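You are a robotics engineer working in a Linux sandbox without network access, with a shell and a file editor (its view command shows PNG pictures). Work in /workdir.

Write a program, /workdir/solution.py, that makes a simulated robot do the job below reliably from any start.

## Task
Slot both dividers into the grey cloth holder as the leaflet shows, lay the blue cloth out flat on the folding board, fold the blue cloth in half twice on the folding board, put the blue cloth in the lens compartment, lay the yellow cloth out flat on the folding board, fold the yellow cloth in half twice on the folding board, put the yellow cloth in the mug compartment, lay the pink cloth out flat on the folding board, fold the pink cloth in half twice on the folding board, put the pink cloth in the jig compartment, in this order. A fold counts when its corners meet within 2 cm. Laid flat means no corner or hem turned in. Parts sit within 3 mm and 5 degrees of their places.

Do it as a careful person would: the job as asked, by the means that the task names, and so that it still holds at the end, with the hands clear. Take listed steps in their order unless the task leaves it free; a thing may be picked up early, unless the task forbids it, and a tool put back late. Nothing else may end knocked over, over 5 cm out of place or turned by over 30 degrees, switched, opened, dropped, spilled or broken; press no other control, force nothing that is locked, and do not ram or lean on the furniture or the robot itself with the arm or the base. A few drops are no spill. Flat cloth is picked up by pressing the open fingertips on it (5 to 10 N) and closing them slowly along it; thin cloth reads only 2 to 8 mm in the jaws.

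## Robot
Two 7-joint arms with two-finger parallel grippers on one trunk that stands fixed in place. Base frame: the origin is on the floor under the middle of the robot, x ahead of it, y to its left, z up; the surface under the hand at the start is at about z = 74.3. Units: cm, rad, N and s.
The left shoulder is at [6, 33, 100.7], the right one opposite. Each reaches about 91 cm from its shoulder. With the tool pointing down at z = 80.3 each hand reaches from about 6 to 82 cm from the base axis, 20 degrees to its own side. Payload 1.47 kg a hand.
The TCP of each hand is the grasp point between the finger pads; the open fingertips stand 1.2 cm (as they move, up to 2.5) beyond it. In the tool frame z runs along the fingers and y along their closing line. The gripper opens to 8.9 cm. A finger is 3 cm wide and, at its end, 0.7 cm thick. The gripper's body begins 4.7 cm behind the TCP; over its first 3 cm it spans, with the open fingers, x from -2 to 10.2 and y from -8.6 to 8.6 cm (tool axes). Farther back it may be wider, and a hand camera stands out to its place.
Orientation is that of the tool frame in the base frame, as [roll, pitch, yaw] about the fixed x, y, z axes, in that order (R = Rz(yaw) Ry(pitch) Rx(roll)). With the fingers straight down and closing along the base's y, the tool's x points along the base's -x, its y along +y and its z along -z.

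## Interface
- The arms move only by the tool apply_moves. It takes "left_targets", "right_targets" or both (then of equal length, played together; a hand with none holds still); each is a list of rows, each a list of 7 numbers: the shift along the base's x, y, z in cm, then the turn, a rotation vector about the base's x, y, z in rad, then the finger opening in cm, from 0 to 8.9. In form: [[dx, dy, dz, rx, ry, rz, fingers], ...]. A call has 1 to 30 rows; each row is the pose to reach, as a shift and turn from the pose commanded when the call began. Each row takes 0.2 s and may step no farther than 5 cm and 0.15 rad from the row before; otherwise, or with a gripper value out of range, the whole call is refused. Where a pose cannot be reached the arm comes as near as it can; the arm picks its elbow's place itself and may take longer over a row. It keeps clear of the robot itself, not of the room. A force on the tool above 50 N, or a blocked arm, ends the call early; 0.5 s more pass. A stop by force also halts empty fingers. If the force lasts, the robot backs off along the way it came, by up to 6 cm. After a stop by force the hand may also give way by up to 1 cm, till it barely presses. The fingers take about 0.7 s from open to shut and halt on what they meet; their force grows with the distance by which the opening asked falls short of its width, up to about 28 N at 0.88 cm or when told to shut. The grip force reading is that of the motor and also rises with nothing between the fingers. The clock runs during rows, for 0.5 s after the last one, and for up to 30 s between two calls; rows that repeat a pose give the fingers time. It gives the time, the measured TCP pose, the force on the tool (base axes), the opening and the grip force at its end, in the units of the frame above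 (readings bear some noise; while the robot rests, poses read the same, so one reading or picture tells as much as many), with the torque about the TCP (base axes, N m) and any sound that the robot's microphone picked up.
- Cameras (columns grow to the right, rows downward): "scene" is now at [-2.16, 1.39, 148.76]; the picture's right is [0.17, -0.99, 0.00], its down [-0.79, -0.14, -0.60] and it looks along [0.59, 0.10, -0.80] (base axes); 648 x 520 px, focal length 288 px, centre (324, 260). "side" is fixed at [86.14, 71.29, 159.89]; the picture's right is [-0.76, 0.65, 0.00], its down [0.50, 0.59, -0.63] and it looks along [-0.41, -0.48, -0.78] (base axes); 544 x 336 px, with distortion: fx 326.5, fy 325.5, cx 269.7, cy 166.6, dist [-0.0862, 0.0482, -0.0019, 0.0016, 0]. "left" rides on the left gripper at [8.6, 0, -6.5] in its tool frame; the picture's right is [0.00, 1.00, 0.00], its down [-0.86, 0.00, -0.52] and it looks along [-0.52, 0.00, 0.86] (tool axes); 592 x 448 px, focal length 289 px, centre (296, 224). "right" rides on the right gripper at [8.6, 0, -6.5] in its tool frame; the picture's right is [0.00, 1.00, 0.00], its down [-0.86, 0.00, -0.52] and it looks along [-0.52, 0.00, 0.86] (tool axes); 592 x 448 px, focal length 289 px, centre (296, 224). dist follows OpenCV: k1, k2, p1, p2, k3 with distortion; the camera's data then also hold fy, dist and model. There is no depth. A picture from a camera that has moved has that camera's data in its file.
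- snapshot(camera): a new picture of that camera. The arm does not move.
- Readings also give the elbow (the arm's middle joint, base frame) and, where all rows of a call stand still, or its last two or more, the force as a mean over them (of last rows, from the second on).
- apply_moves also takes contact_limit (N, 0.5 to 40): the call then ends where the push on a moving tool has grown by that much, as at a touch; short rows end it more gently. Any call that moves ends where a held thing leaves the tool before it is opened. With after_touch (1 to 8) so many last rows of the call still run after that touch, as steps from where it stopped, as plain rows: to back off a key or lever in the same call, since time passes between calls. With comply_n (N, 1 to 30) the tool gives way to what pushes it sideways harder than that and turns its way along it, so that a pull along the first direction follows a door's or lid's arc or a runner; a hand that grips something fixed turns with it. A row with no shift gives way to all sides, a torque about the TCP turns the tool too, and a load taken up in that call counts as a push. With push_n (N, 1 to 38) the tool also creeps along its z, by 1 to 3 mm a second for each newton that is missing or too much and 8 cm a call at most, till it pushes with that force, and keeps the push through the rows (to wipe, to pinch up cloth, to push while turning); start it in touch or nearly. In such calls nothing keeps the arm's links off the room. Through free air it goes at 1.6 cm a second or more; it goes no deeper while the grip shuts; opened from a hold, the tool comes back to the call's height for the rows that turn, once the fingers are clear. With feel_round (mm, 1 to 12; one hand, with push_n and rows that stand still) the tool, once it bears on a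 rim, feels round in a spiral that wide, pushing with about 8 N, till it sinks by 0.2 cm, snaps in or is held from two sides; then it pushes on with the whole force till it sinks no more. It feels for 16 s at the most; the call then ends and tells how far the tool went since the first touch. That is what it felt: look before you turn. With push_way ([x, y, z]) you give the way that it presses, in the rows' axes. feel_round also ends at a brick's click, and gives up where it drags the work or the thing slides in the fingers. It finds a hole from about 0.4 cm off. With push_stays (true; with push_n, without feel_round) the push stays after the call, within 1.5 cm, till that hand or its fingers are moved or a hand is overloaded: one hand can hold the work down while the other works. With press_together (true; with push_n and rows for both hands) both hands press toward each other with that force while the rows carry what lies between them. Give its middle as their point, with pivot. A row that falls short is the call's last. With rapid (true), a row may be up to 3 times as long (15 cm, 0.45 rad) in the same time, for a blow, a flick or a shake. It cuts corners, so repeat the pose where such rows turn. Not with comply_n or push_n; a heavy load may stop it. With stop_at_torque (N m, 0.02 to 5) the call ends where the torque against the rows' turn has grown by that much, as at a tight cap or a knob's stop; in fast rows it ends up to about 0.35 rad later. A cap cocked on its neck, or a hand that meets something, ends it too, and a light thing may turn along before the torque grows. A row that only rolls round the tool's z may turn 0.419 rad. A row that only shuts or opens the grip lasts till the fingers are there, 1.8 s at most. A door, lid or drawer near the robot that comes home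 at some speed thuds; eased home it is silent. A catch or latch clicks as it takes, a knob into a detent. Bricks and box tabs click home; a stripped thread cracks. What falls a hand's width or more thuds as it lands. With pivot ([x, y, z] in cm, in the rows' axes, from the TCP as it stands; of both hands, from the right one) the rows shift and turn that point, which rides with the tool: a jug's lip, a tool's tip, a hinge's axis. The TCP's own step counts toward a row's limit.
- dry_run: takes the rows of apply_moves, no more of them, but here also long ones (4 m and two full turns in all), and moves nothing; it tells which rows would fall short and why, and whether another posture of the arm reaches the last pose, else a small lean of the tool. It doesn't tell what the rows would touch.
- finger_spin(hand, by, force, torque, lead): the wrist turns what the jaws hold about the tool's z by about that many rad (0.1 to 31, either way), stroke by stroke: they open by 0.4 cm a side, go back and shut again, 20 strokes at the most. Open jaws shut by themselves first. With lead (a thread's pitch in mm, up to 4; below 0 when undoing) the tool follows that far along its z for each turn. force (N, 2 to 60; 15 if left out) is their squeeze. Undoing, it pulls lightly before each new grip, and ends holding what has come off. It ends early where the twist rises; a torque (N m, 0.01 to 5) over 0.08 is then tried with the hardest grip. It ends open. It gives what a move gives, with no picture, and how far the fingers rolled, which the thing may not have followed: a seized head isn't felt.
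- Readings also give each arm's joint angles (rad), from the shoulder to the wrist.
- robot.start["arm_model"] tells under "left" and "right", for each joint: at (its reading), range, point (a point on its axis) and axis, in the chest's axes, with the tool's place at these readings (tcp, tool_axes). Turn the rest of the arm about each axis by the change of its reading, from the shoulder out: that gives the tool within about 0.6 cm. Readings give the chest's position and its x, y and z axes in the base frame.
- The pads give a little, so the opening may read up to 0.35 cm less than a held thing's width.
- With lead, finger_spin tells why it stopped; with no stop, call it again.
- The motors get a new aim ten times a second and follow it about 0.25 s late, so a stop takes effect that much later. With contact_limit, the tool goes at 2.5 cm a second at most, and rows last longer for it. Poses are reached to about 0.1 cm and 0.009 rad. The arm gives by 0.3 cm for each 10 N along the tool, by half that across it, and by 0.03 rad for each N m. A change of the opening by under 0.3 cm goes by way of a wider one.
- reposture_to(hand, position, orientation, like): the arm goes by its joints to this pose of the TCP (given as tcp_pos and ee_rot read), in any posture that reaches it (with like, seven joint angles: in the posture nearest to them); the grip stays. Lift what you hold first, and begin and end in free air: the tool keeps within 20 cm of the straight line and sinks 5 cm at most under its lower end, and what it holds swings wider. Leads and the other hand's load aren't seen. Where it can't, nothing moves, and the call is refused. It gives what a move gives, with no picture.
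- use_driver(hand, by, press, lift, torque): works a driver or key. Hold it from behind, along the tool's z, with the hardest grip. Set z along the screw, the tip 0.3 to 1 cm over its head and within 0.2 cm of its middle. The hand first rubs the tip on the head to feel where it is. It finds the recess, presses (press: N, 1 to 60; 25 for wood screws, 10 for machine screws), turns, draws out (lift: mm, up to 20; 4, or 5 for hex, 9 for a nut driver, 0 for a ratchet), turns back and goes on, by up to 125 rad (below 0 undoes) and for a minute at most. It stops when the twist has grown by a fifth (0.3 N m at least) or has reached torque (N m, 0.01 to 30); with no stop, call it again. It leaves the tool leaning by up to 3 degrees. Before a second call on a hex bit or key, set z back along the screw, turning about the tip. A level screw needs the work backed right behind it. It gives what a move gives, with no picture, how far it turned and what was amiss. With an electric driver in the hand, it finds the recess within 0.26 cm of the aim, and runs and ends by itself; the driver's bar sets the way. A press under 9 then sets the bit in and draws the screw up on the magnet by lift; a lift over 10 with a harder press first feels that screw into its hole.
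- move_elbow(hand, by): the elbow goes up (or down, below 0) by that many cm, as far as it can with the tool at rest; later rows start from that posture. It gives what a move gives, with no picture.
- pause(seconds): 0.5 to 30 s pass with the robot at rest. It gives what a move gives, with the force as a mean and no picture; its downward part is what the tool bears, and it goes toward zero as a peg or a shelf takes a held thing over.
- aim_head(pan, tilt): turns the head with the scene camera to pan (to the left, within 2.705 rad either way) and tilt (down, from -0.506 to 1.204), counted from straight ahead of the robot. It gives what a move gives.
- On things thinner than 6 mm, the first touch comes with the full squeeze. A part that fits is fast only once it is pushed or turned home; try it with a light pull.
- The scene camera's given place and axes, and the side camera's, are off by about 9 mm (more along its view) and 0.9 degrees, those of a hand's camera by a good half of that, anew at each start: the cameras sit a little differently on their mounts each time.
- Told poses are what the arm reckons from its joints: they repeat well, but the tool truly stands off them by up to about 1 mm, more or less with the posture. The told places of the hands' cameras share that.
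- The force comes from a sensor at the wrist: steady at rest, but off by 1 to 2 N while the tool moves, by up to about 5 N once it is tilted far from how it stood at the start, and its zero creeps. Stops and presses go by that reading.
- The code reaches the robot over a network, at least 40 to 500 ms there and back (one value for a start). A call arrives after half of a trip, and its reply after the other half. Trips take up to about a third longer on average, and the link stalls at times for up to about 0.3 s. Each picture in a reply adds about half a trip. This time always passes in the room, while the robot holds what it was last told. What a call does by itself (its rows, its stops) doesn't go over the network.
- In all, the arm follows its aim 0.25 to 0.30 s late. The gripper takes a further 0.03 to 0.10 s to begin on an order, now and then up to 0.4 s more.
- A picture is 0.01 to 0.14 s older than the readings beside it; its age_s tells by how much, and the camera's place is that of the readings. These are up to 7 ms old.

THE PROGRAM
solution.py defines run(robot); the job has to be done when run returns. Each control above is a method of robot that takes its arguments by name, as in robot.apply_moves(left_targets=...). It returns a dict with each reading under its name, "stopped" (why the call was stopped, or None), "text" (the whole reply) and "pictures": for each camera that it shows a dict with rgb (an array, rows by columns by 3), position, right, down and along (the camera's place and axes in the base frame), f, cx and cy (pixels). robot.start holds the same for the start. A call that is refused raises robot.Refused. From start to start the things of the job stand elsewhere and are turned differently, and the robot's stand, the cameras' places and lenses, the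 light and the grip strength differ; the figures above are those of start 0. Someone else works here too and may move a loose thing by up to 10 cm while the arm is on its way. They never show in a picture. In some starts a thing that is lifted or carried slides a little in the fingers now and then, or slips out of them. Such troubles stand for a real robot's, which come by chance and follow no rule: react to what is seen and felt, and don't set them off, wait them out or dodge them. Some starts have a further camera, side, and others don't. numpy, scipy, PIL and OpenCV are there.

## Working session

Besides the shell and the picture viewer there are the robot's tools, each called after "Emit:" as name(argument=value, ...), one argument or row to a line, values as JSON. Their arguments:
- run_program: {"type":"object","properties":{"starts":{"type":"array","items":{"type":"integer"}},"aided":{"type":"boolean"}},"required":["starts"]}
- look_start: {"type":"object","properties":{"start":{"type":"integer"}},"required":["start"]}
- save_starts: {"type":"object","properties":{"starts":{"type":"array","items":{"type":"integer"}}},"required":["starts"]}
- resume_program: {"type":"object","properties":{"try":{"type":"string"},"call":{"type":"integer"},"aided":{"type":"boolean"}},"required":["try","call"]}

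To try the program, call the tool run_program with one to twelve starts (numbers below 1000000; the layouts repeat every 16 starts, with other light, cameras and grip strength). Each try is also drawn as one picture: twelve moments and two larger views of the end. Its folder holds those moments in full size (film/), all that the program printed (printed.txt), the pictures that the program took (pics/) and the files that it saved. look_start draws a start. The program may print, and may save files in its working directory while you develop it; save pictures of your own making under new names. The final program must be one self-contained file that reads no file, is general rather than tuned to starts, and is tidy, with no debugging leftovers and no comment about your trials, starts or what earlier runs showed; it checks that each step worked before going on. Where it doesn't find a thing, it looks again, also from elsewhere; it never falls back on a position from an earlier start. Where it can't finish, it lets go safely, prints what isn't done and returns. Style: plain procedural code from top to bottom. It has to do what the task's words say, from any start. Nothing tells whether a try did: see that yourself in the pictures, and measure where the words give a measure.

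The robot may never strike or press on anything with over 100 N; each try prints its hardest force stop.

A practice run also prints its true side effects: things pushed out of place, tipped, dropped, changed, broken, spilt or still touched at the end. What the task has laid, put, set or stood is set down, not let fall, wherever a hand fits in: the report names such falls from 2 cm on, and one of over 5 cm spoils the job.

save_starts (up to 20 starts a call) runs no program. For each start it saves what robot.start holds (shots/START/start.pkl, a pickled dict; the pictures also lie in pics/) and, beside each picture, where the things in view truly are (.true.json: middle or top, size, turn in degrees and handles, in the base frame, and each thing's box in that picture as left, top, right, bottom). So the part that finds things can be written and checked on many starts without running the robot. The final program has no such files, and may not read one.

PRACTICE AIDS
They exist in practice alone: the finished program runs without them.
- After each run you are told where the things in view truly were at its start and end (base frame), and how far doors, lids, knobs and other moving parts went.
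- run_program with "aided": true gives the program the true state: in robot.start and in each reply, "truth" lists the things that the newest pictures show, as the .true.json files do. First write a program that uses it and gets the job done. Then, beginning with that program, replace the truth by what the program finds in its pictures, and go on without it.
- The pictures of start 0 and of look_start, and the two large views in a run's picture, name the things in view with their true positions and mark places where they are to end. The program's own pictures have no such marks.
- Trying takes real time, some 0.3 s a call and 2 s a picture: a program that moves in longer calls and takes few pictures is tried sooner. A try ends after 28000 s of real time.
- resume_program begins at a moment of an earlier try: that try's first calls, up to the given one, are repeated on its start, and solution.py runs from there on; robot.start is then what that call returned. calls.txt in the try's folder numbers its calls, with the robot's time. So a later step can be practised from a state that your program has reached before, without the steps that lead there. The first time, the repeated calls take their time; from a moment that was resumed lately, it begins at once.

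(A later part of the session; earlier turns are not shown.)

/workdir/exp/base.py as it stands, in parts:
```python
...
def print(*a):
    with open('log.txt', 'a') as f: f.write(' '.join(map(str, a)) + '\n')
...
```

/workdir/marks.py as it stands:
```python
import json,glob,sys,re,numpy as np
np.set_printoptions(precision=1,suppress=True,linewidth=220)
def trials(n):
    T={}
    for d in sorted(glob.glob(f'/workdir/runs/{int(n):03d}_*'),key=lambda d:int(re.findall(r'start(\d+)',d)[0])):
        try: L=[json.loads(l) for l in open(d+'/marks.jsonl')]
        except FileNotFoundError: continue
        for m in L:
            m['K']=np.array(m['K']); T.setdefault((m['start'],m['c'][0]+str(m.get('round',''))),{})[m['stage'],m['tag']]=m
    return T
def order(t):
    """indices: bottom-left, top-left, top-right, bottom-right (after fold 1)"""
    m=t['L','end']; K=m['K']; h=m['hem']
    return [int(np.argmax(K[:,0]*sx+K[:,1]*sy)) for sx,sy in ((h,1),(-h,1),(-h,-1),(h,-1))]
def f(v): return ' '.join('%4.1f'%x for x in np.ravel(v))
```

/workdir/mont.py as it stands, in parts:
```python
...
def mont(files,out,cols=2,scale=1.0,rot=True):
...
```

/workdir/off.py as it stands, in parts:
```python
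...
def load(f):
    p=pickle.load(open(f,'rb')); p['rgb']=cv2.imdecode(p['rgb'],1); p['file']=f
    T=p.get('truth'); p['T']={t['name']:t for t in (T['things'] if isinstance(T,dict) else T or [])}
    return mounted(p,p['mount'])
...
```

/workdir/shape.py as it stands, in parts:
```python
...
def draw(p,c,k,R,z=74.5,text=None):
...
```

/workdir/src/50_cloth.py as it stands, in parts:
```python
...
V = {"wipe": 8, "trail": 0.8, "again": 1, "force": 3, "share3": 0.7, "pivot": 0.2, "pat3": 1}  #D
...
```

Emit:
run_program(
  starts=[0,1,2,3,4,6,7,8,10,13,15,11],
  aided=true,
)

```text
start 0: the program ran to its end; ended at 1438 s after 670 calls; force stops 0; side effects: none; picture: runs/042_start0/film.png
truly, at the start (base frame, cm): green divider middle [69.0, 13.5, 76.6], turned -90.0 degrees; orange divider middle [73.0, 13.5, 76.6], turned -90.0 degrees; blue cloth middle [42.8, 45.5, 75.4], its own corners [[47.9, 37.5, 75.8], [54.5, 53.0, 74.2], [35.3, 55.5, 74.1], [33.3, 38.0, 74.4]], 47% lying open; folding board top [50.0, 13.5, 74.3], turned 90.0 degrees; lens compartment top [43.9, -14.9, 74.4], turned 90.0 degrees; yellow cloth middle [54.8, 43.5, 75.5], its own corners [[49.5, 34.4, 74.1], [58.7, 34.6, 74.1], [60.0, 50.8, 74.1], [49.6, 49.2, 74.1]], 31% lying open; mug compartment top [43.9, -32.1, 74.4], turned 90.0 degrees; pink cloth middle [71.1, 47.4, 75.2], its own corners [[81.6, 38.5, 74.7], [78.9, 58.6, 74.1], [64.4, 56.0, 74.1], [61.1, 38.3, 74.1]], 51% lying open; jig compartment top [61.1, -14.9, 74.4], turned 90.0 degrees
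truly, at the end (base frame, cm): green divider middle [52.5, -23.6, 76.6], turned -90.0 degrees; orange divider middle [52.5, -23.5, 76.6], turned -180.0 degrees; blue cloth middle [44.2, -15.0, 75.1], its own corners [[37.9, -10.4, 74.8], [36.9, -11.0, 74.6], [38.5, -9.1, 75.3], [38.0, -9.9, 75.9]], 28% lying open; folding board top [50.0, 13.5, 74.3], turned 90.0 degrees; lens compartment top [43.9, -14.9, 74.4], turned 90.0 degrees; yellow cloth middle [49.6, 12.8, 74.7], its own corners [[38.8, -1.5, 74.4], [61.7, 0.9, 74.9], [61.5, 25.5, 74.4], [41.5, 19.7, 75.6]], 92% lying open; mug compartment top [43.9, -32.1, 74.4], turned 90.0 degrees; pink cloth middle [71.2, 47.1, 75.2], its own corners [[81.8, 38.3, 74.6], [78.9, 58.6, 74.1], [64.4, 56.1, 74.1], [62.5, 35.8, 74.2]], 54% lying open; jig compartment top [61.1, -14.9, 74.4], turned 90.0 degrees; leaflet middle [88.6, 15.2, 87.3], turned -96.0 degrees
Stopped, as time. Not done: lay out, fold and stow the yellow cloth; lay out, fold and stow the pink cloth

start 1: the program ran to its end; ended at 1242 s after 589 calls; force stops 0; side effects: none; picture: runs/042_start1/film.png
truly, at the start (base frame, cm): green divider middle [69.0, -1.5, 76.6], turned -90.0 degrees; orange divider middle [77.2, 0.7, 76.2], turned -89.0 degrees; blue cloth middle [42.3, 26.6, 75.4], its own corners [[49.4, 18.3, 74.1], [53.6, 33.0, 77.0], [33.2, 36.2, 74.1], [31.7, 15.2, 74.2]], 53% lying open; folding board top [50.0, -1.5, 74.3], turned 90.0 degrees; lens compartment top [43.9, -29.9, 74.4], turned 90.0 degrees; yellow cloth middle [54.8, 28.6, 75.5], its own corners [[49.1, 19.6, 74.1], [58.7, 19.6, 74.1], [60.0, 35.8, 74.1], [49.7, 34.2, 74.1]], 31% lying open; mug compartment top [43.9, -47.1,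 74.4], turned 90.0 degrees; pink cloth middle [73.4, 33.4, 74.1], its own corners [[85.0, 18.2, 74.1], [88.5, 44.0, 74.2], [62.5, 47.7, 74.1], [59.8, 22.5, 76.7]], 100% lying open; jig compartment top [61.1, -29.9, 74.4], turned 90.0 degrees
truly, at the end (base frame, cm): green divider middle [52.6, -38.5, 76.6], turned -90.0 degrees; orange divider middle [52.6, -38.5, 76.6], turned -180.0 degrees; blue cloth middle [44.6, -30.4, 75.0], its own corners [[38.4, -24.4, 75.5], [38.5, -25.3, 75.0], [39.4, -24.7, 75.0], [38.2, -24.3, 75.1]], 28% lying open; folding board top [50.0, -1.5, 74.3], turned 90.0 degrees; lens compartment top [43.9, -29.9, 74.4], turned 90.0 degrees; yellow cloth middle [44.4, -47.8, 75.0], its own corners [[37.9, -41.7, 74.5], [39.0, -41.0, 75.5], [38.1, -42.0, 75.1], [38.1, -42.3, 74.9]], 26% lying open; mug compartment top [43.9, -47.1, 74.4], turned 90.0 degrees; pink cloth middle [62.4, -29.5, 74.9], its own corners [[55.2, -35.1, 75.0], [56.4, -35.7, 75.0], [56.3, -35.2, 74.9], [56.1, -35.0, 74.5]], 28% lying open; jig compartment top [61.1, -29.9, 74.4], turned 90.0 degrees

start 2: the program ran to its end; ended at 1280 s after 603 calls; force stops 0; side effects: none; picture: runs/042_start2/film.png
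truly, at the start (base frame, cm): green divider middle [59.0, -21.5, 76.6], turned -90.0 degrees; orange divider middle [63.0, -21.5, 76.6], turned -90.0 degrees; blue cloth middle [33.3, 11.3, 75.5], its own corners [[40.1, 2.5, 77.0], [45.5, 19.4, 74.2], [25.6, 20.7, 74.1], [27.1, 0.8, 74.3]], 44% lying open; folding board top [40.0, -21.5, 74.3], turned 90.0 degrees; lens compartment top [33.9, -49.9, 74.4], turned 90.0 degrees; yellow cloth middle [44.8, 8.5, 75.5], its own corners [[39.1, -0.5, 74.1], [48.6, -0.4, 74.1], [50.0, 15.8, 74.1], [39.6, 14.1, 74.1]], 31% lying open; mug compartment top [33.9, -67.1, 74.4], turned 90.0 degrees; pink cloth middle [63.1, 11.5, 74.2], its own corners [[75.2, -3.1, 74.1], [77.8, 22.6, 74.2], [51.7, 25.6, 74.1], [49.7, 0.0, 76.1]], 100% lying open; jig compartment top [51.1, -49.9, 74.4], turned 90.0 degrees; leaflet middle [75.1, -25.8, 87.3], turned -92.0 degrees
truly, at the end (base frame, cm): green divider middle [42.5, -58.5, 76.6], turned -90.0 degrees; orange divider middle [42.5, -58.5, 76.6], turned -180.0 degrees; blue cloth middle [34.3, -49.1, 75.1], its own corners [[28.1, -43.0, 74.8], [28.9, -42.6, 74.5], [28.7, -42.5, 75.0], [28.2, -43.3, 75.2]], 27% lying open; folding board top [40.0, -21.5, 74.3], turned 90.0 degrees; lens compartment top [33.9, -49.9, 74.4], turned 90.0 degrees; yellow cloth middle [34.4, -67.9, 74.9], its own corners [[28.2, -61.7, 74.8], [28.0, -62.4, 74.8], [27.8, -62.1, 74.6], [28.8, -61.7, 74.5]], 27% lying open; mug compartment top [33.9, -67.1, 74.4], turned 90.0 degrees; pink cloth middle [39.5, -20.7, 74.4], its own corners [[26.8, -34.5, 74.4], [52.1, -33.6, 74.4], [52.3, -8.2, 74.4], [27.8, -9.8, 75.2]], 100% lying open; jig compartment top [51.1, -49.9, 74.4], turned 90.0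 degrees; leaflet middle [75.1, -25.8, 87.3], turned -92.0 degrees
Stopped, as time. Not done: lay out, fold and stow the pink cloth

start 3: the program ran to its end; ended at 1269 s after 570 calls; force stops 0; side effects: none; picture: runs/042_start3/film.png
truly, at the start (base frame, cm): green divider middle [69.0, 13.5, 76.6], turned -90.0 degrees; orange divider middle [73.0, 13.5, 76.6], turned -90.0 degrees; blue cloth middle [42.8, 45.9, 75.4], its own corners [[47.7, 38.7, 76.7], [53.7, 54.8, 75.2], [37.6, 56.3, 75.1], [38.0, 34.4, 74.3]], 50% lying open; folding board top [50.0, 13.5, 74.3], turned 90.0 degrees; lens compartment top [43.9, -14.9, 74.4], turned 90.0 degrees; yellow cloth middle [54.8, 43.5, 75.5], its own corners [[49.6, 34.4, 74.1], [58.7, 34.6, 74.1], [60.0, 50.8, 74.1], [49.6, 49.2, 74.1]], 31% lying open; mug compartment top [43.9, -32.1, 74.4], turned 90.0 degrees; pink cloth middle [70.2, 43.5, 75.2], its own corners [[80.6, 34.5, 74.7], [76.8, 54.3, 74.1], [62.3, 52.9, 74.1], [60.2, 34.3, 74.1]], 51% lying open; jig compartment top [61.1, -14.9, 74.4], turned 90.0 degrees
truly, at the end (base frame, cm): green divider middle [52.4, -23.5, 76.6], turned -90.0 degrees; orange divider middle [52.5, -23.5, 76.6], turned 180.0 degrees; blue cloth middle [43.8, -15.8, 74.9], its own corners [[37.8, -9.3, 75.0], [38.0, -9.5, 74.9], [37.9, -9.3, 74.7], [38.9, -8.9, 75.4]], 28% lying open; folding board top [50.0, 13.5, 74.3], turned 90.0 degrees; lens compartment top [43.9, -14.9, 74.4], turned 90.0 degrees; yellow cloth middle [44.0, -32.3, 75.0], its own corners [[38.1, -26.1, 74.7], [37.5, -26.7, 74.5], [38.8, -25.1, 74.8], [40.2, -26.9, 75.1]], 27% lying open; mug compartment top [43.9, -32.1, 74.4], turned 90.0 degrees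; pink cloth middle [62.4, -15.0, 74.9], its own corners [[55.6, -20.7, 75.7], [56.4, -21.3, 74.9], [56.1, -20.9, 74.9], [55.9, -20.9, 74.5]], 27% lying open; jig compartment top [61.1, -14.9, 74.4], turned 90.0 degrees

start 4: the program ran to its end; ended at 1410 s after 651 calls; force stops 0; side effects: none; picture: runs/042_start4/film.png
truly, at the start (base frame, cm): green divider middle [64.0, -6.5, 76.6], turned -90.0 degrees; orange divider middle [67.9, -6.8, 76.6], turned -90.0 degrees; blue cloth middle [35.3, 20.9, 75.2], its own corners [[38.3, 11.7, 74.1], [44.9, 29.6, 76.2], [28.0, 30.6, 74.1], [25.9, 11.8, 74.3]], 50% lying open; folding board top [45.0, -6.5, 74.3], turned 90.0 degrees; lens compartment top [38.9, -34.9, 74.4], turned 90.0 degrees; yellow cloth middle [49.8, 23.5, 75.5], its own corners [[44.6, 14.4, 74.1], [53.7, 14.6, 74.1], [55.0, 30.8, 74.1], [44.6, 29.2, 74.1]], 31% lying open; mug compartment top [38.9, -52.1, 74.4], turned 90.0 degrees; pink cloth middle [69.0, 25.9, 74.1], its own corners [[83.0, 12.9, 74.1], [82.2, 38.8, 74.2], [55.9, 38.3, 74.1], [56.7, 12.6, 74.2]], 100% lying open; jig compartment top [56.1, -34.9, 74.4], turned 90.0 degrees; leaflet middle [82.6, -12.2, 87.3], turned -94.0 degrees
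truly, at the end (base frame, cm): green divider middle [47.5, -43.5, 76.6], turned -90.0 degrees; orange divider middle [47.5, -43.5, 76.6], turned -180.0 degrees; blue cloth middle [39.3, -35.0, 75.2], its own corners [[32.9, -28.7, 75.2], [33.4, -28.7, 75.8], [33.2, -28.8, 75.3], [34.0, -32.0, 75.1]], 26% lying open; folding board top [45.0, -6.5, 74.3], turned 90.0 degrees; lens compartment top [38.9, -34.9, 74.4], turned 90.0 degrees; yellow cloth middle [49.9, 23.5, 75.5], its own corners [[48.5, 14.1, 74.1], [53.9, 14.5, 74.1], [55.0, 30.8, 74.1], [44.6, 29.2, 74.1]], 31% lying open; mug compartment top [38.9, -52.1, 74.4], turned 90.0 degrees; pink cloth middle [69.0, 25.9, 74.1], its own corners [[83.0, 12.9, 74.1], [82.2, 38.8, 74.2], [55.9, 38.3, 74.1], [56.7, 12.6, 74.2]], 100% lying open; jig compartment top [56.1, -34.9, 74.4], turned 90.0 degrees
Stopped, as time. Not done: lay out, fold and stow the blue cloth; lay out, fold and stow the yellow cloth; lay out, fold and stow the pink cloth

start 6: the program ran to its end; ended at 1442 s after 632 calls; force stops 0; side effects: none; picture: runs/042_start6/film.png
truly, at the start (base frame, cm): green divider middle [69.0, 3.5, 76.6], turned -90.0 degrees; orange divider middle [73.0, 3.5, 76.6], turned -90.0 degrees; blue cloth middle [42.0, 37.3, 75.3], its own corners [[48.7, 29.5, 74.1], [53.2, 46.7, 74.4], [34.3, 47.0, 76.3], [33.0, 29.3, 74.4]], 50% lying open; folding board top [50.0, 3.5, 74.3], turned 90.0 degrees; lens compartment top [43.9, -24.9, 74.4], turned 90.0 degrees; yellow cloth middle [54.8, 33.5, 75.5], its own corners [[49.1, 24.5, 74.1], [58.7, 24.6, 74.1], [60.0, 40.8, 74.1], [49.6, 39.2, 74.1]], 31% lying open; mug compartment top [43.9, -42.1, 74.4], turned 90.0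 degrees; pink cloth middle [73.8, 37.6, 75.2], its own corners [[82.4, 28.5, 74.1], [82.2, 48.0, 74.1], [66.2, 46.8, 74.1], [63.6, 29.1, 74.1]], 50% lying open; jig compartment top [61.1, -24.9, 74.4], turned 90.0 degrees
truly, at the end (base frame, cm): green divider middle [52.5, -33.5, 76.6], turned -90.0 degrees; orange divider middle [52.5, -33.4, 76.6], turned 180.0 degrees; blue cloth middle [43.8, -25.6, 75.0], its own corners [[39.1, -18.4, 74.9], [37.7, -19.7, 75.1], [38.3, -19.2, 74.8], [39.3, -19.6, 74.5]], 28% lying open; folding board top [50.0, 3.5, 74.3], turned 90.0 degrees; lens compartment top [43.9, -24.9, 74.4], turned 90.0 degrees; yellow cloth middle [57.0, 3.4, 75.2], its own corners [[47.9, -3.4, 74.9], [54.3, 7.5, 74.6], [52.7, 11.0, 74.4], [52.6, -4.0, 75.1]], 34% lying open; mug compartment top [43.9, -42.1, 74.4], turned 90.0 degrees; pink cloth middle [73.8, 37.5, 75.2], its own corners [[82.5, 28.5, 74.1], [82.2, 48.0, 74.1], [66.1, 46.9, 74.1], [64.0, 28.1, 74.2]], 51% lying open; jig compartment top [61.1, -24.9, 74.4], turned 90.0 degrees; leaflet middle [89.3, 7.5, 87.3], turned -89.0 degrees
Stopped, as time. Not done: lay out, fold and stow the yellow cloth; lay out, fold and stow the pink cloth

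start 7: the program ran to its end; ended at 543 s after 259 calls; force stops 0; side effects: none; picture: runs/042_start7/film.png
truly, at the start (base frame, cm): green divider middle [64.0, -1.5, 76.6], turned -90.0 degrees; orange divider middle [68.0, -1.5, 76.6], turned -90.0 degrees; blue cloth middle [37.6, 30.0, 75.6], its own corners [[44.1, 23.2, 76.3], [49.0, 38.5, 75.2], [30.2, 40.3, 75.3], [28.9, 19.4, 74.8]], 44% lying open; folding board top [45.0, -1.5, 74.3], turned 90.0 degrees; lens compartment top [38.9, -29.9, 74.4], turned 90.0 degrees; yellow cloth middle [49.8, 28.5, 75.5], its own corners [[44.1, 19.5, 74.1], [53.7, 19.6, 74.1], [55.0, 35.8, 74.1], [44.6, 34.2, 74.1]], 31% lying open; mug compartment top [38.9, -47.1, 74.4], turned 90.0 degrees; pink cloth middle [67.1, 31.9, 75.2], its own corners [[75.2, 23.7, 74.6], [74.8, 41.8, 74.1], [57.6, 40.5, 74.1], [57.9, 22.5, 74.1]], 47% lying open; jig compartment top [56.1, -29.9, 74.4], turned 90.0 degrees
truly, at the end (base frame, cm): green divider middle [47.5, -38.5, 76.6], turned -90.0 degrees; orange divider middle [47.4, -38.5, 76.6], turned -180.0 degrees; blue cloth middle [37.6, 30.0, 75.6], its own corners [[44.1, 23.2, 76.3], [49.0, 38.5, 75.2], [30.2, 40.3, 75.3], [28.9, 19.4, 74.8]], 44% lying open; folding board top [45.0, -1.5, 74.3], turned 90.0 degrees; lens compartment top [38.9, -29.9, 74.4], turned 90.0 degrees; yellow cloth middle [49.8, 28.5, 75.5], its own corners [[44.1, 19.5, 74.1], [53.7, 19.6, 74.1], [55.0, 35.8, 74.1], [44.6, 34.2, 74.1]], 31% lying open; mug compartment top [38.9, -47.1, 74.4], turned 90.0 degrees; pink cloth middle [67.1, 31.9, 75.2], its own corners [[75.2, 23.7, 74.6], [74.8, 41.8, 74.1], [57.6, 40.5, 74.1], [57.9, 22.5, 74.1]], 47%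 lying open; jig compartment top [56.1, -29.9, 74.4], turned 90.0 degrees
Stopped, as it would not go into its slots. Not done: slot the orange divider; lay out, fold and stow the blue cloth; lay out, fold and stow the yellow cloth; lay out, fold and stow the pink cloth

start 8: the program ran to its end; ended at 1454 s after 662 calls; force stops 0; side effects: none; picture: runs/042_start8/film.png
truly, at the start (base frame, cm): green divider middle [64.0, 3.5, 76.6], turned -90.0 degrees; orange divider middle [68.0, 3.5, 76.6], turned -90.0 degrees; blue cloth middle [39.4, 35.0, 75.8], its own corners [[47.2, 26.9, 74.3], [49.6, 44.0, 75.1], [32.3, 44.8, 76.7], [32.8, 24.0, 74.2]], 47% lying open; folding board top [45.0, 3.5, 74.3], turned 90.0 degrees; lens compartment top [38.9, -24.9, 74.4], turned 90.0 degrees; yellow cloth middle [49.8, 33.5, 75.5], its own corners [[44.5, 24.3, 74.1], [53.7, 24.6, 74.1], [55.0, 40.8, 74.1], [44.6, 39.2, 74.1]], 31% lying open; mug compartment top [38.9, -42.1, 74.4], turned 90.0 degrees; pink cloth middle [65.4, 33.6, 75.3], its own corners [[74.3, 23.5, 74.1], [73.8, 44.3, 74.1], [57.9, 42.8, 74.1], [55.9, 25.4, 74.1]], 50% lying open; jig compartment top [56.1, -24.9, 74.4], turned 90.0 degrees; leaflet middle [81.6, -9.6, 87.3], turned -92.0 degrees
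truly, at the end (base frame, cm): green divider middle [47.5, -33.5, 76.6], turned -90.0 degrees; orange divider middle [47.5, -33.5, 76.6], turned 180.0 degrees; blue cloth middle [39.2, -25.2, 74.9], its own corners [[33.0, -19.3, 74.9], [34.1, -18.4, 74.8], [33.6, -17.9, 74.5], [34.4, -18.6, 74.9]], 29% lying open; folding board top [45.0, 3.5, 74.3], turned 90.0 degrees; lens compartment top [38.9, -24.9, 74.4], turned 90.0 degrees; yellow cloth middle [51.0, 1.7, 75.0], its own corners [[54.7, -11.5, 76.6], [57.7, -7.5, 74.4], [57.1, 17.1, 74.8], [42.1, 2.7, 74.4]], 54% lying open; mug compartment top [38.9, -42.1, 74.4], turned 90.0 degrees; pink cloth middle [65.4, 33.5, 75.2], its own corners [[74.3, 23.5, 74.1], [73.8, 44.3, 74.1], [57.9, 42.8, 74.1], [56.8, 23.2, 74.1]], 52% lying open; jig compartment top [56.1, -24.9, 74.4], turned 90.0 degrees; leaflet middle [81.6, -9.6, 87.3], turned -92.0 degrees
Stopped, as time. Not done: lay out, fold and stow the yellow cloth; lay out, fold and stow the pink cloth

start 10: the program ran to its end; ended at 1303 s after 516 calls; force stops 0; side effects: none; picture: runs/042_start10/film.png
truly, at the start (base frame, cm): green divider middle [64.0, 3.5, 76.6], turned -90.0 degrees; orange divider middle [70.3, 3.2, 76.2], turned -91.0 degrees; blue cloth middle [38.0, 36.1, 75.3], its own corners [[45.8, 27.2, 76.0], [50.5, 44.4, 74.7], [31.5, 46.6, 74.1], [31.0, 23.9, 74.8]], 52% lying open; folding board top [45.0, 3.5, 74.3], turned 90.0 degrees; lens compartment top [38.9, -24.9, 74.4], turned 90.0 degrees; yellow cloth middle [49.8, 33.5, 75.5], its own corners [[44.0, 24.5, 74.1], [53.7, 24.6, 74.1], [55.0, 40.8, 74.1], [44.6, 39.2, 74.1]], 31% lying open; mug compartment top [38.9, -42.1,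 74.4], turned 90.0 degrees; pink cloth middle [65.1, 35.2, 75.3], its own corners [[73.9, 25.0, 74.1], [73.3, 45.8, 74.1], [57.2, 44.5, 74.1], [55.6, 27.6, 74.1]], 50% lying open; jig compartment top [56.1, -24.9, 74.4], turned 90.0 degrees
truly, at the end (base frame, cm): green divider middle [47.5, -33.6, 76.6], turned -90.0 degrees; orange divider middle [47.5, -33.5, 76.6], turned 180.0 degrees; blue cloth middle [38.7, -25.1, 75.2], its own corners [[33.8, -18.9, 74.5], [32.6, -19.3, 75.4], [32.7, -19.2, 74.6], [33.7, -18.5, 75.0]], 27% lying open; folding board top [45.0, 3.5, 74.3], turned 90.0 degrees; lens compartment top [38.9, -24.9, 74.4], turned 90.0 degrees; yellow cloth middle [44.4, 4.3, 74.5], its own corners [[31.2, 17.1, 74.5], [32.6, -5.2, 75.5], [56.9, -8.2, 74.4], [56.9, 16.9, 74.6]], 99% lying open; mug compartment top [38.9, -42.1, 74.4], turned 90.0 degrees; pink cloth middle [65.0, 35.0, 75.2], its own corners [[73.9, 25.0, 74.1], [73.3, 45.8, 74.1], [56.8, 44.6, 74.1], [55.5, 25.0, 74.1]], 53% lying open; jig compartment top [56.1, -24.9, 74.4], turned 90.0 degrees; leaflet middle [82.4, 2.2, 87.3], turned -89.0 degrees
Stopped, as time. Not done: lay out, fold and stow the yellow cloth; lay out, fold and stow the pink cloth

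start 13: the program ran to its end; ended at 1410 s after 597 calls; force stops 0; side effects: none; picture: runs/042_start13/film.png
truly, at the start (base frame, cm): green divider middle [59.0, -31.5, 76.6], turned -90.0 degrees; orange divider middle [63.0, -31.5, 76.6], turned -90.0 degrees; blue cloth middle [34.0, 3.1, 75.6], its own corners [[41.7, -4.7, 76.8], [45.8, 12.1, 74.1], [25.0, 10.7, 75.1], [26.9, -10.1, 74.3]], 52% lying open; folding board top [40.0, -31.5, 74.3], turned 90.0 degrees; lens compartment top [33.9, -59.9, 74.4], turned 90.0 degrees; yellow cloth middle [44.8, -1.5, 75.5], its own corners [[39.0, -10.4, 74.1], [48.7, -10.4, 74.1], [50.0, 5.8, 74.1], [39.6, 4.2, 74.1]], 31% lying open; mug compartment top [33.9, -77.1, 74.4], turned 90.0 degrees; pink cloth middle [60.9, 2.4, 75.3], its own corners [[67.2, -5.4, 75.4], [72.3, 10.6, 74.1], [51.2, 9.8, 74.4], [50.9, -7.6, 74.1]], 48% lying open; jig compartment top [51.1, -59.9, 74.4], turned 90.0 degrees; leaflet middle [79.0, -22.8, 87.3], turned -83.0 degrees
truly, at the end (base frame, cm): green divider middle [42.5, -68.5, 76.6], turned -90.0 degrees; orange divider middle [42.5, -68.5, 76.6], turned -180.0 degrees; blue cloth middle [40.4, -30.7, 74.8], its own corners [[29.6, -45.4, 74.9], [28.9, -24.3, 75.3], [50.5, -21.3, 75.6], [50.5, -39.4, 74.4]], 79% lying open; folding board top [40.0, -31.5, 74.3], turned 90.0 degrees; lens compartment top [33.9, -59.9, 74.4], turned 90.0 degrees; yellow cloth middle [45.1, -2.0, 75.5], its own corners [[45.0, -11.4, 74.3], [50.2, -11.4, 74.1], [50.0, 5.9, 74.1], [38.6, 2.7, 74.1]], 31% lying open; mug compartment top [33.9, -77.1, 74.4], turned 90.0 degrees; pink cloth middle [60.9, 2.4, 75.3], its own corners [[67.2, -5.4, 75.4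], [72.3, 10.6, 74.1], [51.2, 9.8, 74.4], [51.1, -7.6, 74.1]], 48% lying open; jig compartment top [51.1, -59.9, 74.4], turned 90.0 degrees; leaflet middle [79.0, -22.8, 87.3], turned -83.0 degrees
Stopped, as time. Not done: lay out, fold and stow the blue cloth; lay out, fold and stow the yellow cloth; lay out, fold and stow the pink cloth

start 15: the program ran to its end; ended at 1440 s after 694 calls; force stops 0; side effects: none; picture: runs/042_start15/film.png
truly, at the start (base frame, cm): green divider middle [74.0, 2.9, 76.6], turned -90.0 degrees; orange divider middle [78.0, 3.5, 76.6], turned -90.0 degrees; blue cloth middle [50.0, 34.2, 76.0], its own corners [[56.5, 25.9, 74.1], [60.2, 42.3, 75.9], [43.0, 44.4, 76.2], [41.4, 22.9, 74.1]], 49% lying open; folding board top [55.0, 3.5, 74.3], turned 90.0 degrees; lens compartment top [48.9, -24.9, 74.4], turned 90.0 degrees; yellow cloth middle [59.8, 33.5, 75.5], its own corners [[54.3, 24.5, 74.1], [63.7, 24.6, 74.1], [65.0, 40.8, 74.1], [54.6, 39.2, 74.1]], 31% lying open; mug compartment top [48.9, -42.1, 74.4], turned 90.0 degrees; pink cloth middle [75.5, 34.7, 75.2], its own corners [[86.0, 25.6, 74.7], [84.2, 45.5, 74.1], [66.3, 43.2, 74.1], [67.4, 24.5, 74.1]], 51% lying open; jig compartment top [66.1, -24.9, 74.4], turned 90.0 degrees
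truly, at the end (base frame, cm): green divider middle [57.5, -33.5, 76.6], turned -90.0 degrees; orange divider middle [57.5, -33.5, 76.6], turned -180.0 degrees; blue cloth middle [49.1, -25.4, 74.8], its own corners [[42.5, -18.7, 75.1], [42.5, -19.8, 74.9], [42.8, -20.0, 74.7], [43.9, -19.2, 74.9]], 27% lying open; folding board top [55.0, 3.5, 74.3], turned 90.0 degrees; lens compartment top [48.9, -24.9, 74.4], turned 90.0 degrees; yellow cloth middle [56.7, 2.8, 74.9], its own corners [[44.0, -9.3, 75.3], [47.0, 12.6, 74.7], [68.1, 10.2, 76.5], [67.5, -6.5, 75.9]], 76% lying open; mug compartment top [48.9, -42.1, 74.4], turned 90.0 degrees; pink cloth middle [75.6, 34.3, 75.2], its own corners [[86.1, 25.6, 74.7], [84.2, 45.5, 74.1], [66.2, 43.2, 74.1], [71.8, 21.8, 74.1]], 53% lying open; jig compartment top [66.1, -24.9, 74.4], turned 90.0 degrees; leaflet middle [93.3, 3.6, 87.3], turned -81.0 degrees
Stopped, as time. Not done: lay out, fold and stow the yellow cloth; lay out, fold and stow the pink cloth

start 11: the program ran to its end; ended at 1329 s after 624 calls; force stops 0; side effects: none; picture: runs/042_start11/film.png
truly, at the start (base frame, cm): green divider middle [64.0, 3.5, 76.6], turned -90.0 degrees; orange divider middle [68.0, 3.5, 76.6], turned -90.0 degrees; blue cloth middle [36.4, 34.9, 75.3], its own corners [[41.1, 26.5, 74.4], [48.0, 43.2, 74.9], [29.7, 45.4, 76.1], [30.5, 22.5, 74.1]], 52% lying open; folding board top [45.0, 3.5, 74.3], turned 90.0 degrees; lens compartment top [38.9, -24.9, 74.4], turned 90.0 degrees; yellow cloth middle [49.8, 33.5, 75.5], its own corners [[44.3, 24.4, 74.1], [53.7, 24.6, 74.1], [55.0, 40.8, 74.1], [44.6, 39.2, 74.1]], 31% lying open; mug compartment top [38.9, -42.1,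 74.4], turned 90.0 degrees; pink cloth middle [66.9, 37.7, 75.2], its own corners [[75.6, 28.6, 74.1], [74.6, 48.1, 74.1], [59.5, 46.9, 74.1], [56.8, 28.6, 74.1]], 50% lying open; jig compartment top [56.1, -24.9, 74.4], turned 90.0 degrees
truly, at the end (base frame, cm): green divider middle [47.5, -33.5, 76.6], turned -90.0 degrees; orange divider middle [47.5, -33.5, 76.6], turned -180.0 degrees; blue cloth middle [44.2, 3.9, 74.6], its own corners [[57.2, -9.3, 74.4], [32.5, -8.1, 74.4], [31.7, 16.4, 74.5], [55.8, 16.0, 74.6]], 95% lying open; folding board top [45.0, 3.5, 74.3], turned 90.0 degrees; lens compartment top [38.9, -24.9, 74.4], turned 90.0 degrees; yellow cloth middle [50.0, 33.5, 75.5], its own corners [[48.5, 24.3, 74.1], [54.1, 24.5, 74.1], [55.0, 40.9, 74.1], [44.4, 39.0, 74.1]], 31% lying open; mug compartment top [38.9, -42.1, 74.4], turned 90.0 degrees; pink cloth middle [66.9, 37.7, 75.2], its own corners [[75.6, 28.6, 74.1], [74.6, 48.1, 74.1], [59.5, 46.9, 74.1], [56.8, 28.6, 74.1]], 50% lying open; jig compartment top [56.1, -24.9, 74.4], turned 90.0 degrees; leaflet middle [83.2, 7.7, 87.3], turned -88.0 degrees
Stopped, as time. Not done: lay out, fold and stow the blue cloth; lay out, fold and stow the yellow cloth; lay out, fold and stow the pink cloth
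```

```bash
cd /workdir && cat > st.py <<'E'
from marks import *
D=lambda K,n=2:np.linalg.norm((K[:,None]-K[None])[...,:n],axis=2).max()
def rounds(n):
    for d in sorted(glob.glob(f'/workdir/runs/{int(n):03d}_*'),key=lambda d:int(d.split('start')[-1])):
        try: A=[json.loads(l) for l in open(d+'/marks.jsonl')]
        except FileNotFoundError: continue
        for m in A: m['K']=np.array(m['K'])
        for c in ('blue','yellow','pink'):
            for r in range(20):
                L=[m for m in A if m['c']==c and m['round']==r]
                if L: yield '%3d%s%d'%(L[0]['start'],c[0],r),L,{(m['stage'],m['tag']):m for m in L}
def idx(t):
    K=t['L','end']['K']; return [int(np.argmax(K[:,0]*sx+K[:,1]*sy)) for sx,sy in ((-1,1),(1,1),(1,-1),(-1,-1))]
if __name__=='__main__':
  for name,L,t in rounds(sys.argv[1]):
    acts=''.join(m['tag'][0]+('%d'%min(99,100*m['open']) if len(sys.argv)>2 else '') for m in L if m['stage']=='L' and re.match('fetch|pull$|turn|spread|unfold|comb|over',m['tag']))
    s=name+' %-6s'%acts
    if ('L','end') in t: s+=' %.2f'%t['L','end']['open']; i=idx(t)
    if ('F1','end') in t:
        K=t['F1','end']['K'][i]; s+=' F1 %s |%s z%.1f'%(f((K[1]-K[0])[:2]),f((K[2]-K[3])[:2]),K[:,2].max())
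    elif ('F1','servo') in t: V=t['F1','servo']['V']; s+=' abort %s %s'%(f(V['seen_left']),f(V['seen_right']))
    if ('F2','end') in t:
        K=t['F2','end']['K'][i]; s+=' F2 %s z%.1f D %.1f'%(f((K[3]-K[0])[:2]),K[:,2].max(),D(K))
    if ('S','end') in t: K=t['S','end']['K']; s+=' S %.1f (%.1f)'%(D(K),D(K,3))
    print(s,'@%d'%L[-1]['t'])
E
python3 st.py 42 v
```

```text
  0b0 f47s65s86 1.00 F1 -0.9  0.4 |-0.3  0.8 z0.5 F2 -0.8  0.1 z1.9 D 1.5 S 2.5 (2.6) @488
  0y0 f32s56 0.98 F1 -0.4 -0.3 |-0.7  0.3 z0.9 F2 -0.3  0.0 z0.6 D 3.1 @770
  0y1 u28u32t49s55s62t64s65t71s72t81s82s94t95t94s93s92 @1429
  1b0 f53t93s98 0.99 F1  0.1 -0.5 |-0.6  1.2 z0.9 F2  0.3 -0.4 z1.1 D 1.1 S 1.3 (1.3) @469
  1y0 f32s59s63t89s91 0.99 F1 -0.4 -0.3 |-0.1  0.2 z0.7 F2 -0.8  0.0 z1.0 D 0.8 S 1.6 (1.7) @877
  1p0 f99t91s92 1.00 abort  5.4  9.9  6.7 -13.4 @1051
  1p1        1.00 F1 -0.1  0.1 |-0.5  0.5 z1.2 F2  0.4 -0.5 z0.9 D 0.8 S 1.3 (1.3) @1240
  2b0 f44s67t73s75t95s98 0.99 F1 -0.5  0.9 |-0.2  1.1 z1.2 F2  0.6 -0.2 z1.0 D 0.9 S 1.0 (1.2) @615
  2y0 f32s63 1.00 F1 -0.2  0.9 |-0.2  1.4 z0.6 F2  0.8  0.2 z0.4 D 1.1 S 1.1 (1.1) @907
  2p0 f99t92s92 1.00 abort  1.7 11.7  5.6 -13.7 @1073
  2p1        1.00 abort  5.1  9.4  7.3 -12.5 @1139
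  2p2        1.00 abort  1.9 12.1  6.5 -13.3 @1206
  2p3        1.00 abort  1.8 11.9  6.2 -13.5 @1270
  3b0 f50s89 0.99 F1 -0.3 -0.1 | 0.0  0.5 z0.5 F2 -0.9 -0.1 z1.0 D 0.9 S 1.2 (1.3) @461
  3y0 f33t59s59s68t78s79t91s90 0.98 F1  0.7 -0.6 |-1.4  0.0 z0.5 F2 -0.9 -0.8 z1.3 D 3.0 S 2.7 (2.8) @979
  3p0 f53t83s83 1.00 F1  0.2 -0.7 |-0.2  1.1 z0.9 F2 -0.3 -0.5 z1.4 D 0.7 S 1.0 (1.3) @1267
  4b0 f50t94s96s97 0.98 F1  0.2 -1.6 |-1.0 -0.5 z1.0 @592
  4b1 u51t44s43t70s84t81s87s86t89s89t82s89s90t89s89 0.96 F1 -2.9 -1.2 | 0.2  0.8 z0.6 F2 -0.3  0.8 z1.4 D 3.1 @1402
  6b0 f50t87s93s98 0.99 F1  0.6  0.5 |-0.9  0.2 z0.9 F2  0.4 -1.0 z0.7 D 1.6 S 1.9 (1.9) @589
  6y0 f32s60s94t98s99 1.00 F1 -0.2 -0.3 | 0.3  0.4 z0.5 @900
  6y1 s27t27s28s31s31t32t33s33s34s34 @1430
  8b0 f47s97 1.00 F1 -0.3 -0.5 |-0.3 -0.2 z0.7 F2 -1.2  0.2 z0.6 D 1.3 S 1.6 (1.6) @471
  8y0 f33s54 0.97 F1 -0.1  0.1 |-0.5  5.3 z0.3 @616
  8y1 s28s30t32s33s37t37s38t40s38s40t39s37t37s39s39t39s41 @1444
 10b0 f52t68s69 1.00 F1 -0.3  0.4 | 0.6  1.0 z0.8 F2  0.2  0.9 z1.1 D 0.9 S 1.4 (1.6) @577
 10y0 f31t76s84t80s81s88t87s88t97s98 0.99 abort  2.6  9.9  3.5 -10.0 @1138
 10y1        0.99 abort  4.4  9.8  4.4 -10.2 @1215
 10y2        0.98 abort  4.3  9.8  4.2 -10.2 @1291
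 11b0 f52t97s98 0.99 abort  5.4 12.0  1.8 -12.9 @333
 11b1        1.00 F1 -0.4 -0.6 |-0.6 -0.2 z1.2 F2 -1.0  0.1 z0.6 D 1.0 S 5.3 (8.2) @525
 11b2 u27t28s31t37s37s39t39s39t63s64t64s67t64s66s73t70s72t94 0.94 abort  3.8 11.5  3.0 -11.2 @1321
 13b0 f52t75s76t77s79 0.99 F1 -0.8  0.2 |-0.2  0.6 z0.8 F2 -7.1  5.8 z0.9 D 9.2 @577
 13b1 u27t34s34s35t28s30s55t61s65s77t82s82s77t78s79s77t77 @1381
 15b0 f49t92s94 1.00 F1 -0.6  1.0 |-0.3  0.9 z0.8 F2  1.1 -0.1 z0.7 D 1.1 S 1.5 (1.5) @464
 15y0 f34s70s68t72s76s67t71s74s86 0.97 F1 -1.8 -0.9 | 1.2 -0.9 z1.0 F2 -2.7  1.0 z1.6 D 2.9 @1005
 15y1 u28t31s31t31t33t34s34s28t30s35t48s50 @1430
```

```bash
cd /workdir && cat > looks.py <<'E'
from shape import *
import json
# looks.py run rounds cols px [max] : the look before each action / at each end
ims=[]; n=int(sys.argv[3]); k=float(sys.argv[4]); mx=int(sys.argv[5]) if len(sys.argv)>5 else 99
for a in sys.argv[2].split(','):
    s,c,r=re.match(r'(\d+)(\D)(\d*)',a).groups(); c={'b':'blue','y':'yellow','p':'pink'}[c]
    d=f'/workdir/runs/{int(sys.argv[1]):03d}_start{s}'
    M=[m for m in map(json.loads,open(d+'/marks.jsonl')) if m['c']==c and (not r or str(m['round']) in r) and re.match('fetch|pull$|turn|spread|unfold|end|comb|over',m['tag'])][:mx]
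    ims+=[draw(load(f"{d}/p{m['pic']:03d}.pkl"),c,k,18,text=f"{s}{c[0]}{m['round']} {m['pic']} {m['stage']} {m['tag']}") for m in M]
mont(ims,'/workdir/view/a.png',n,1); print(len(ims))
E
python3 looks.py 42 6y,8y,0y,15y1,13b1 9 5 9
```

```text
45
```

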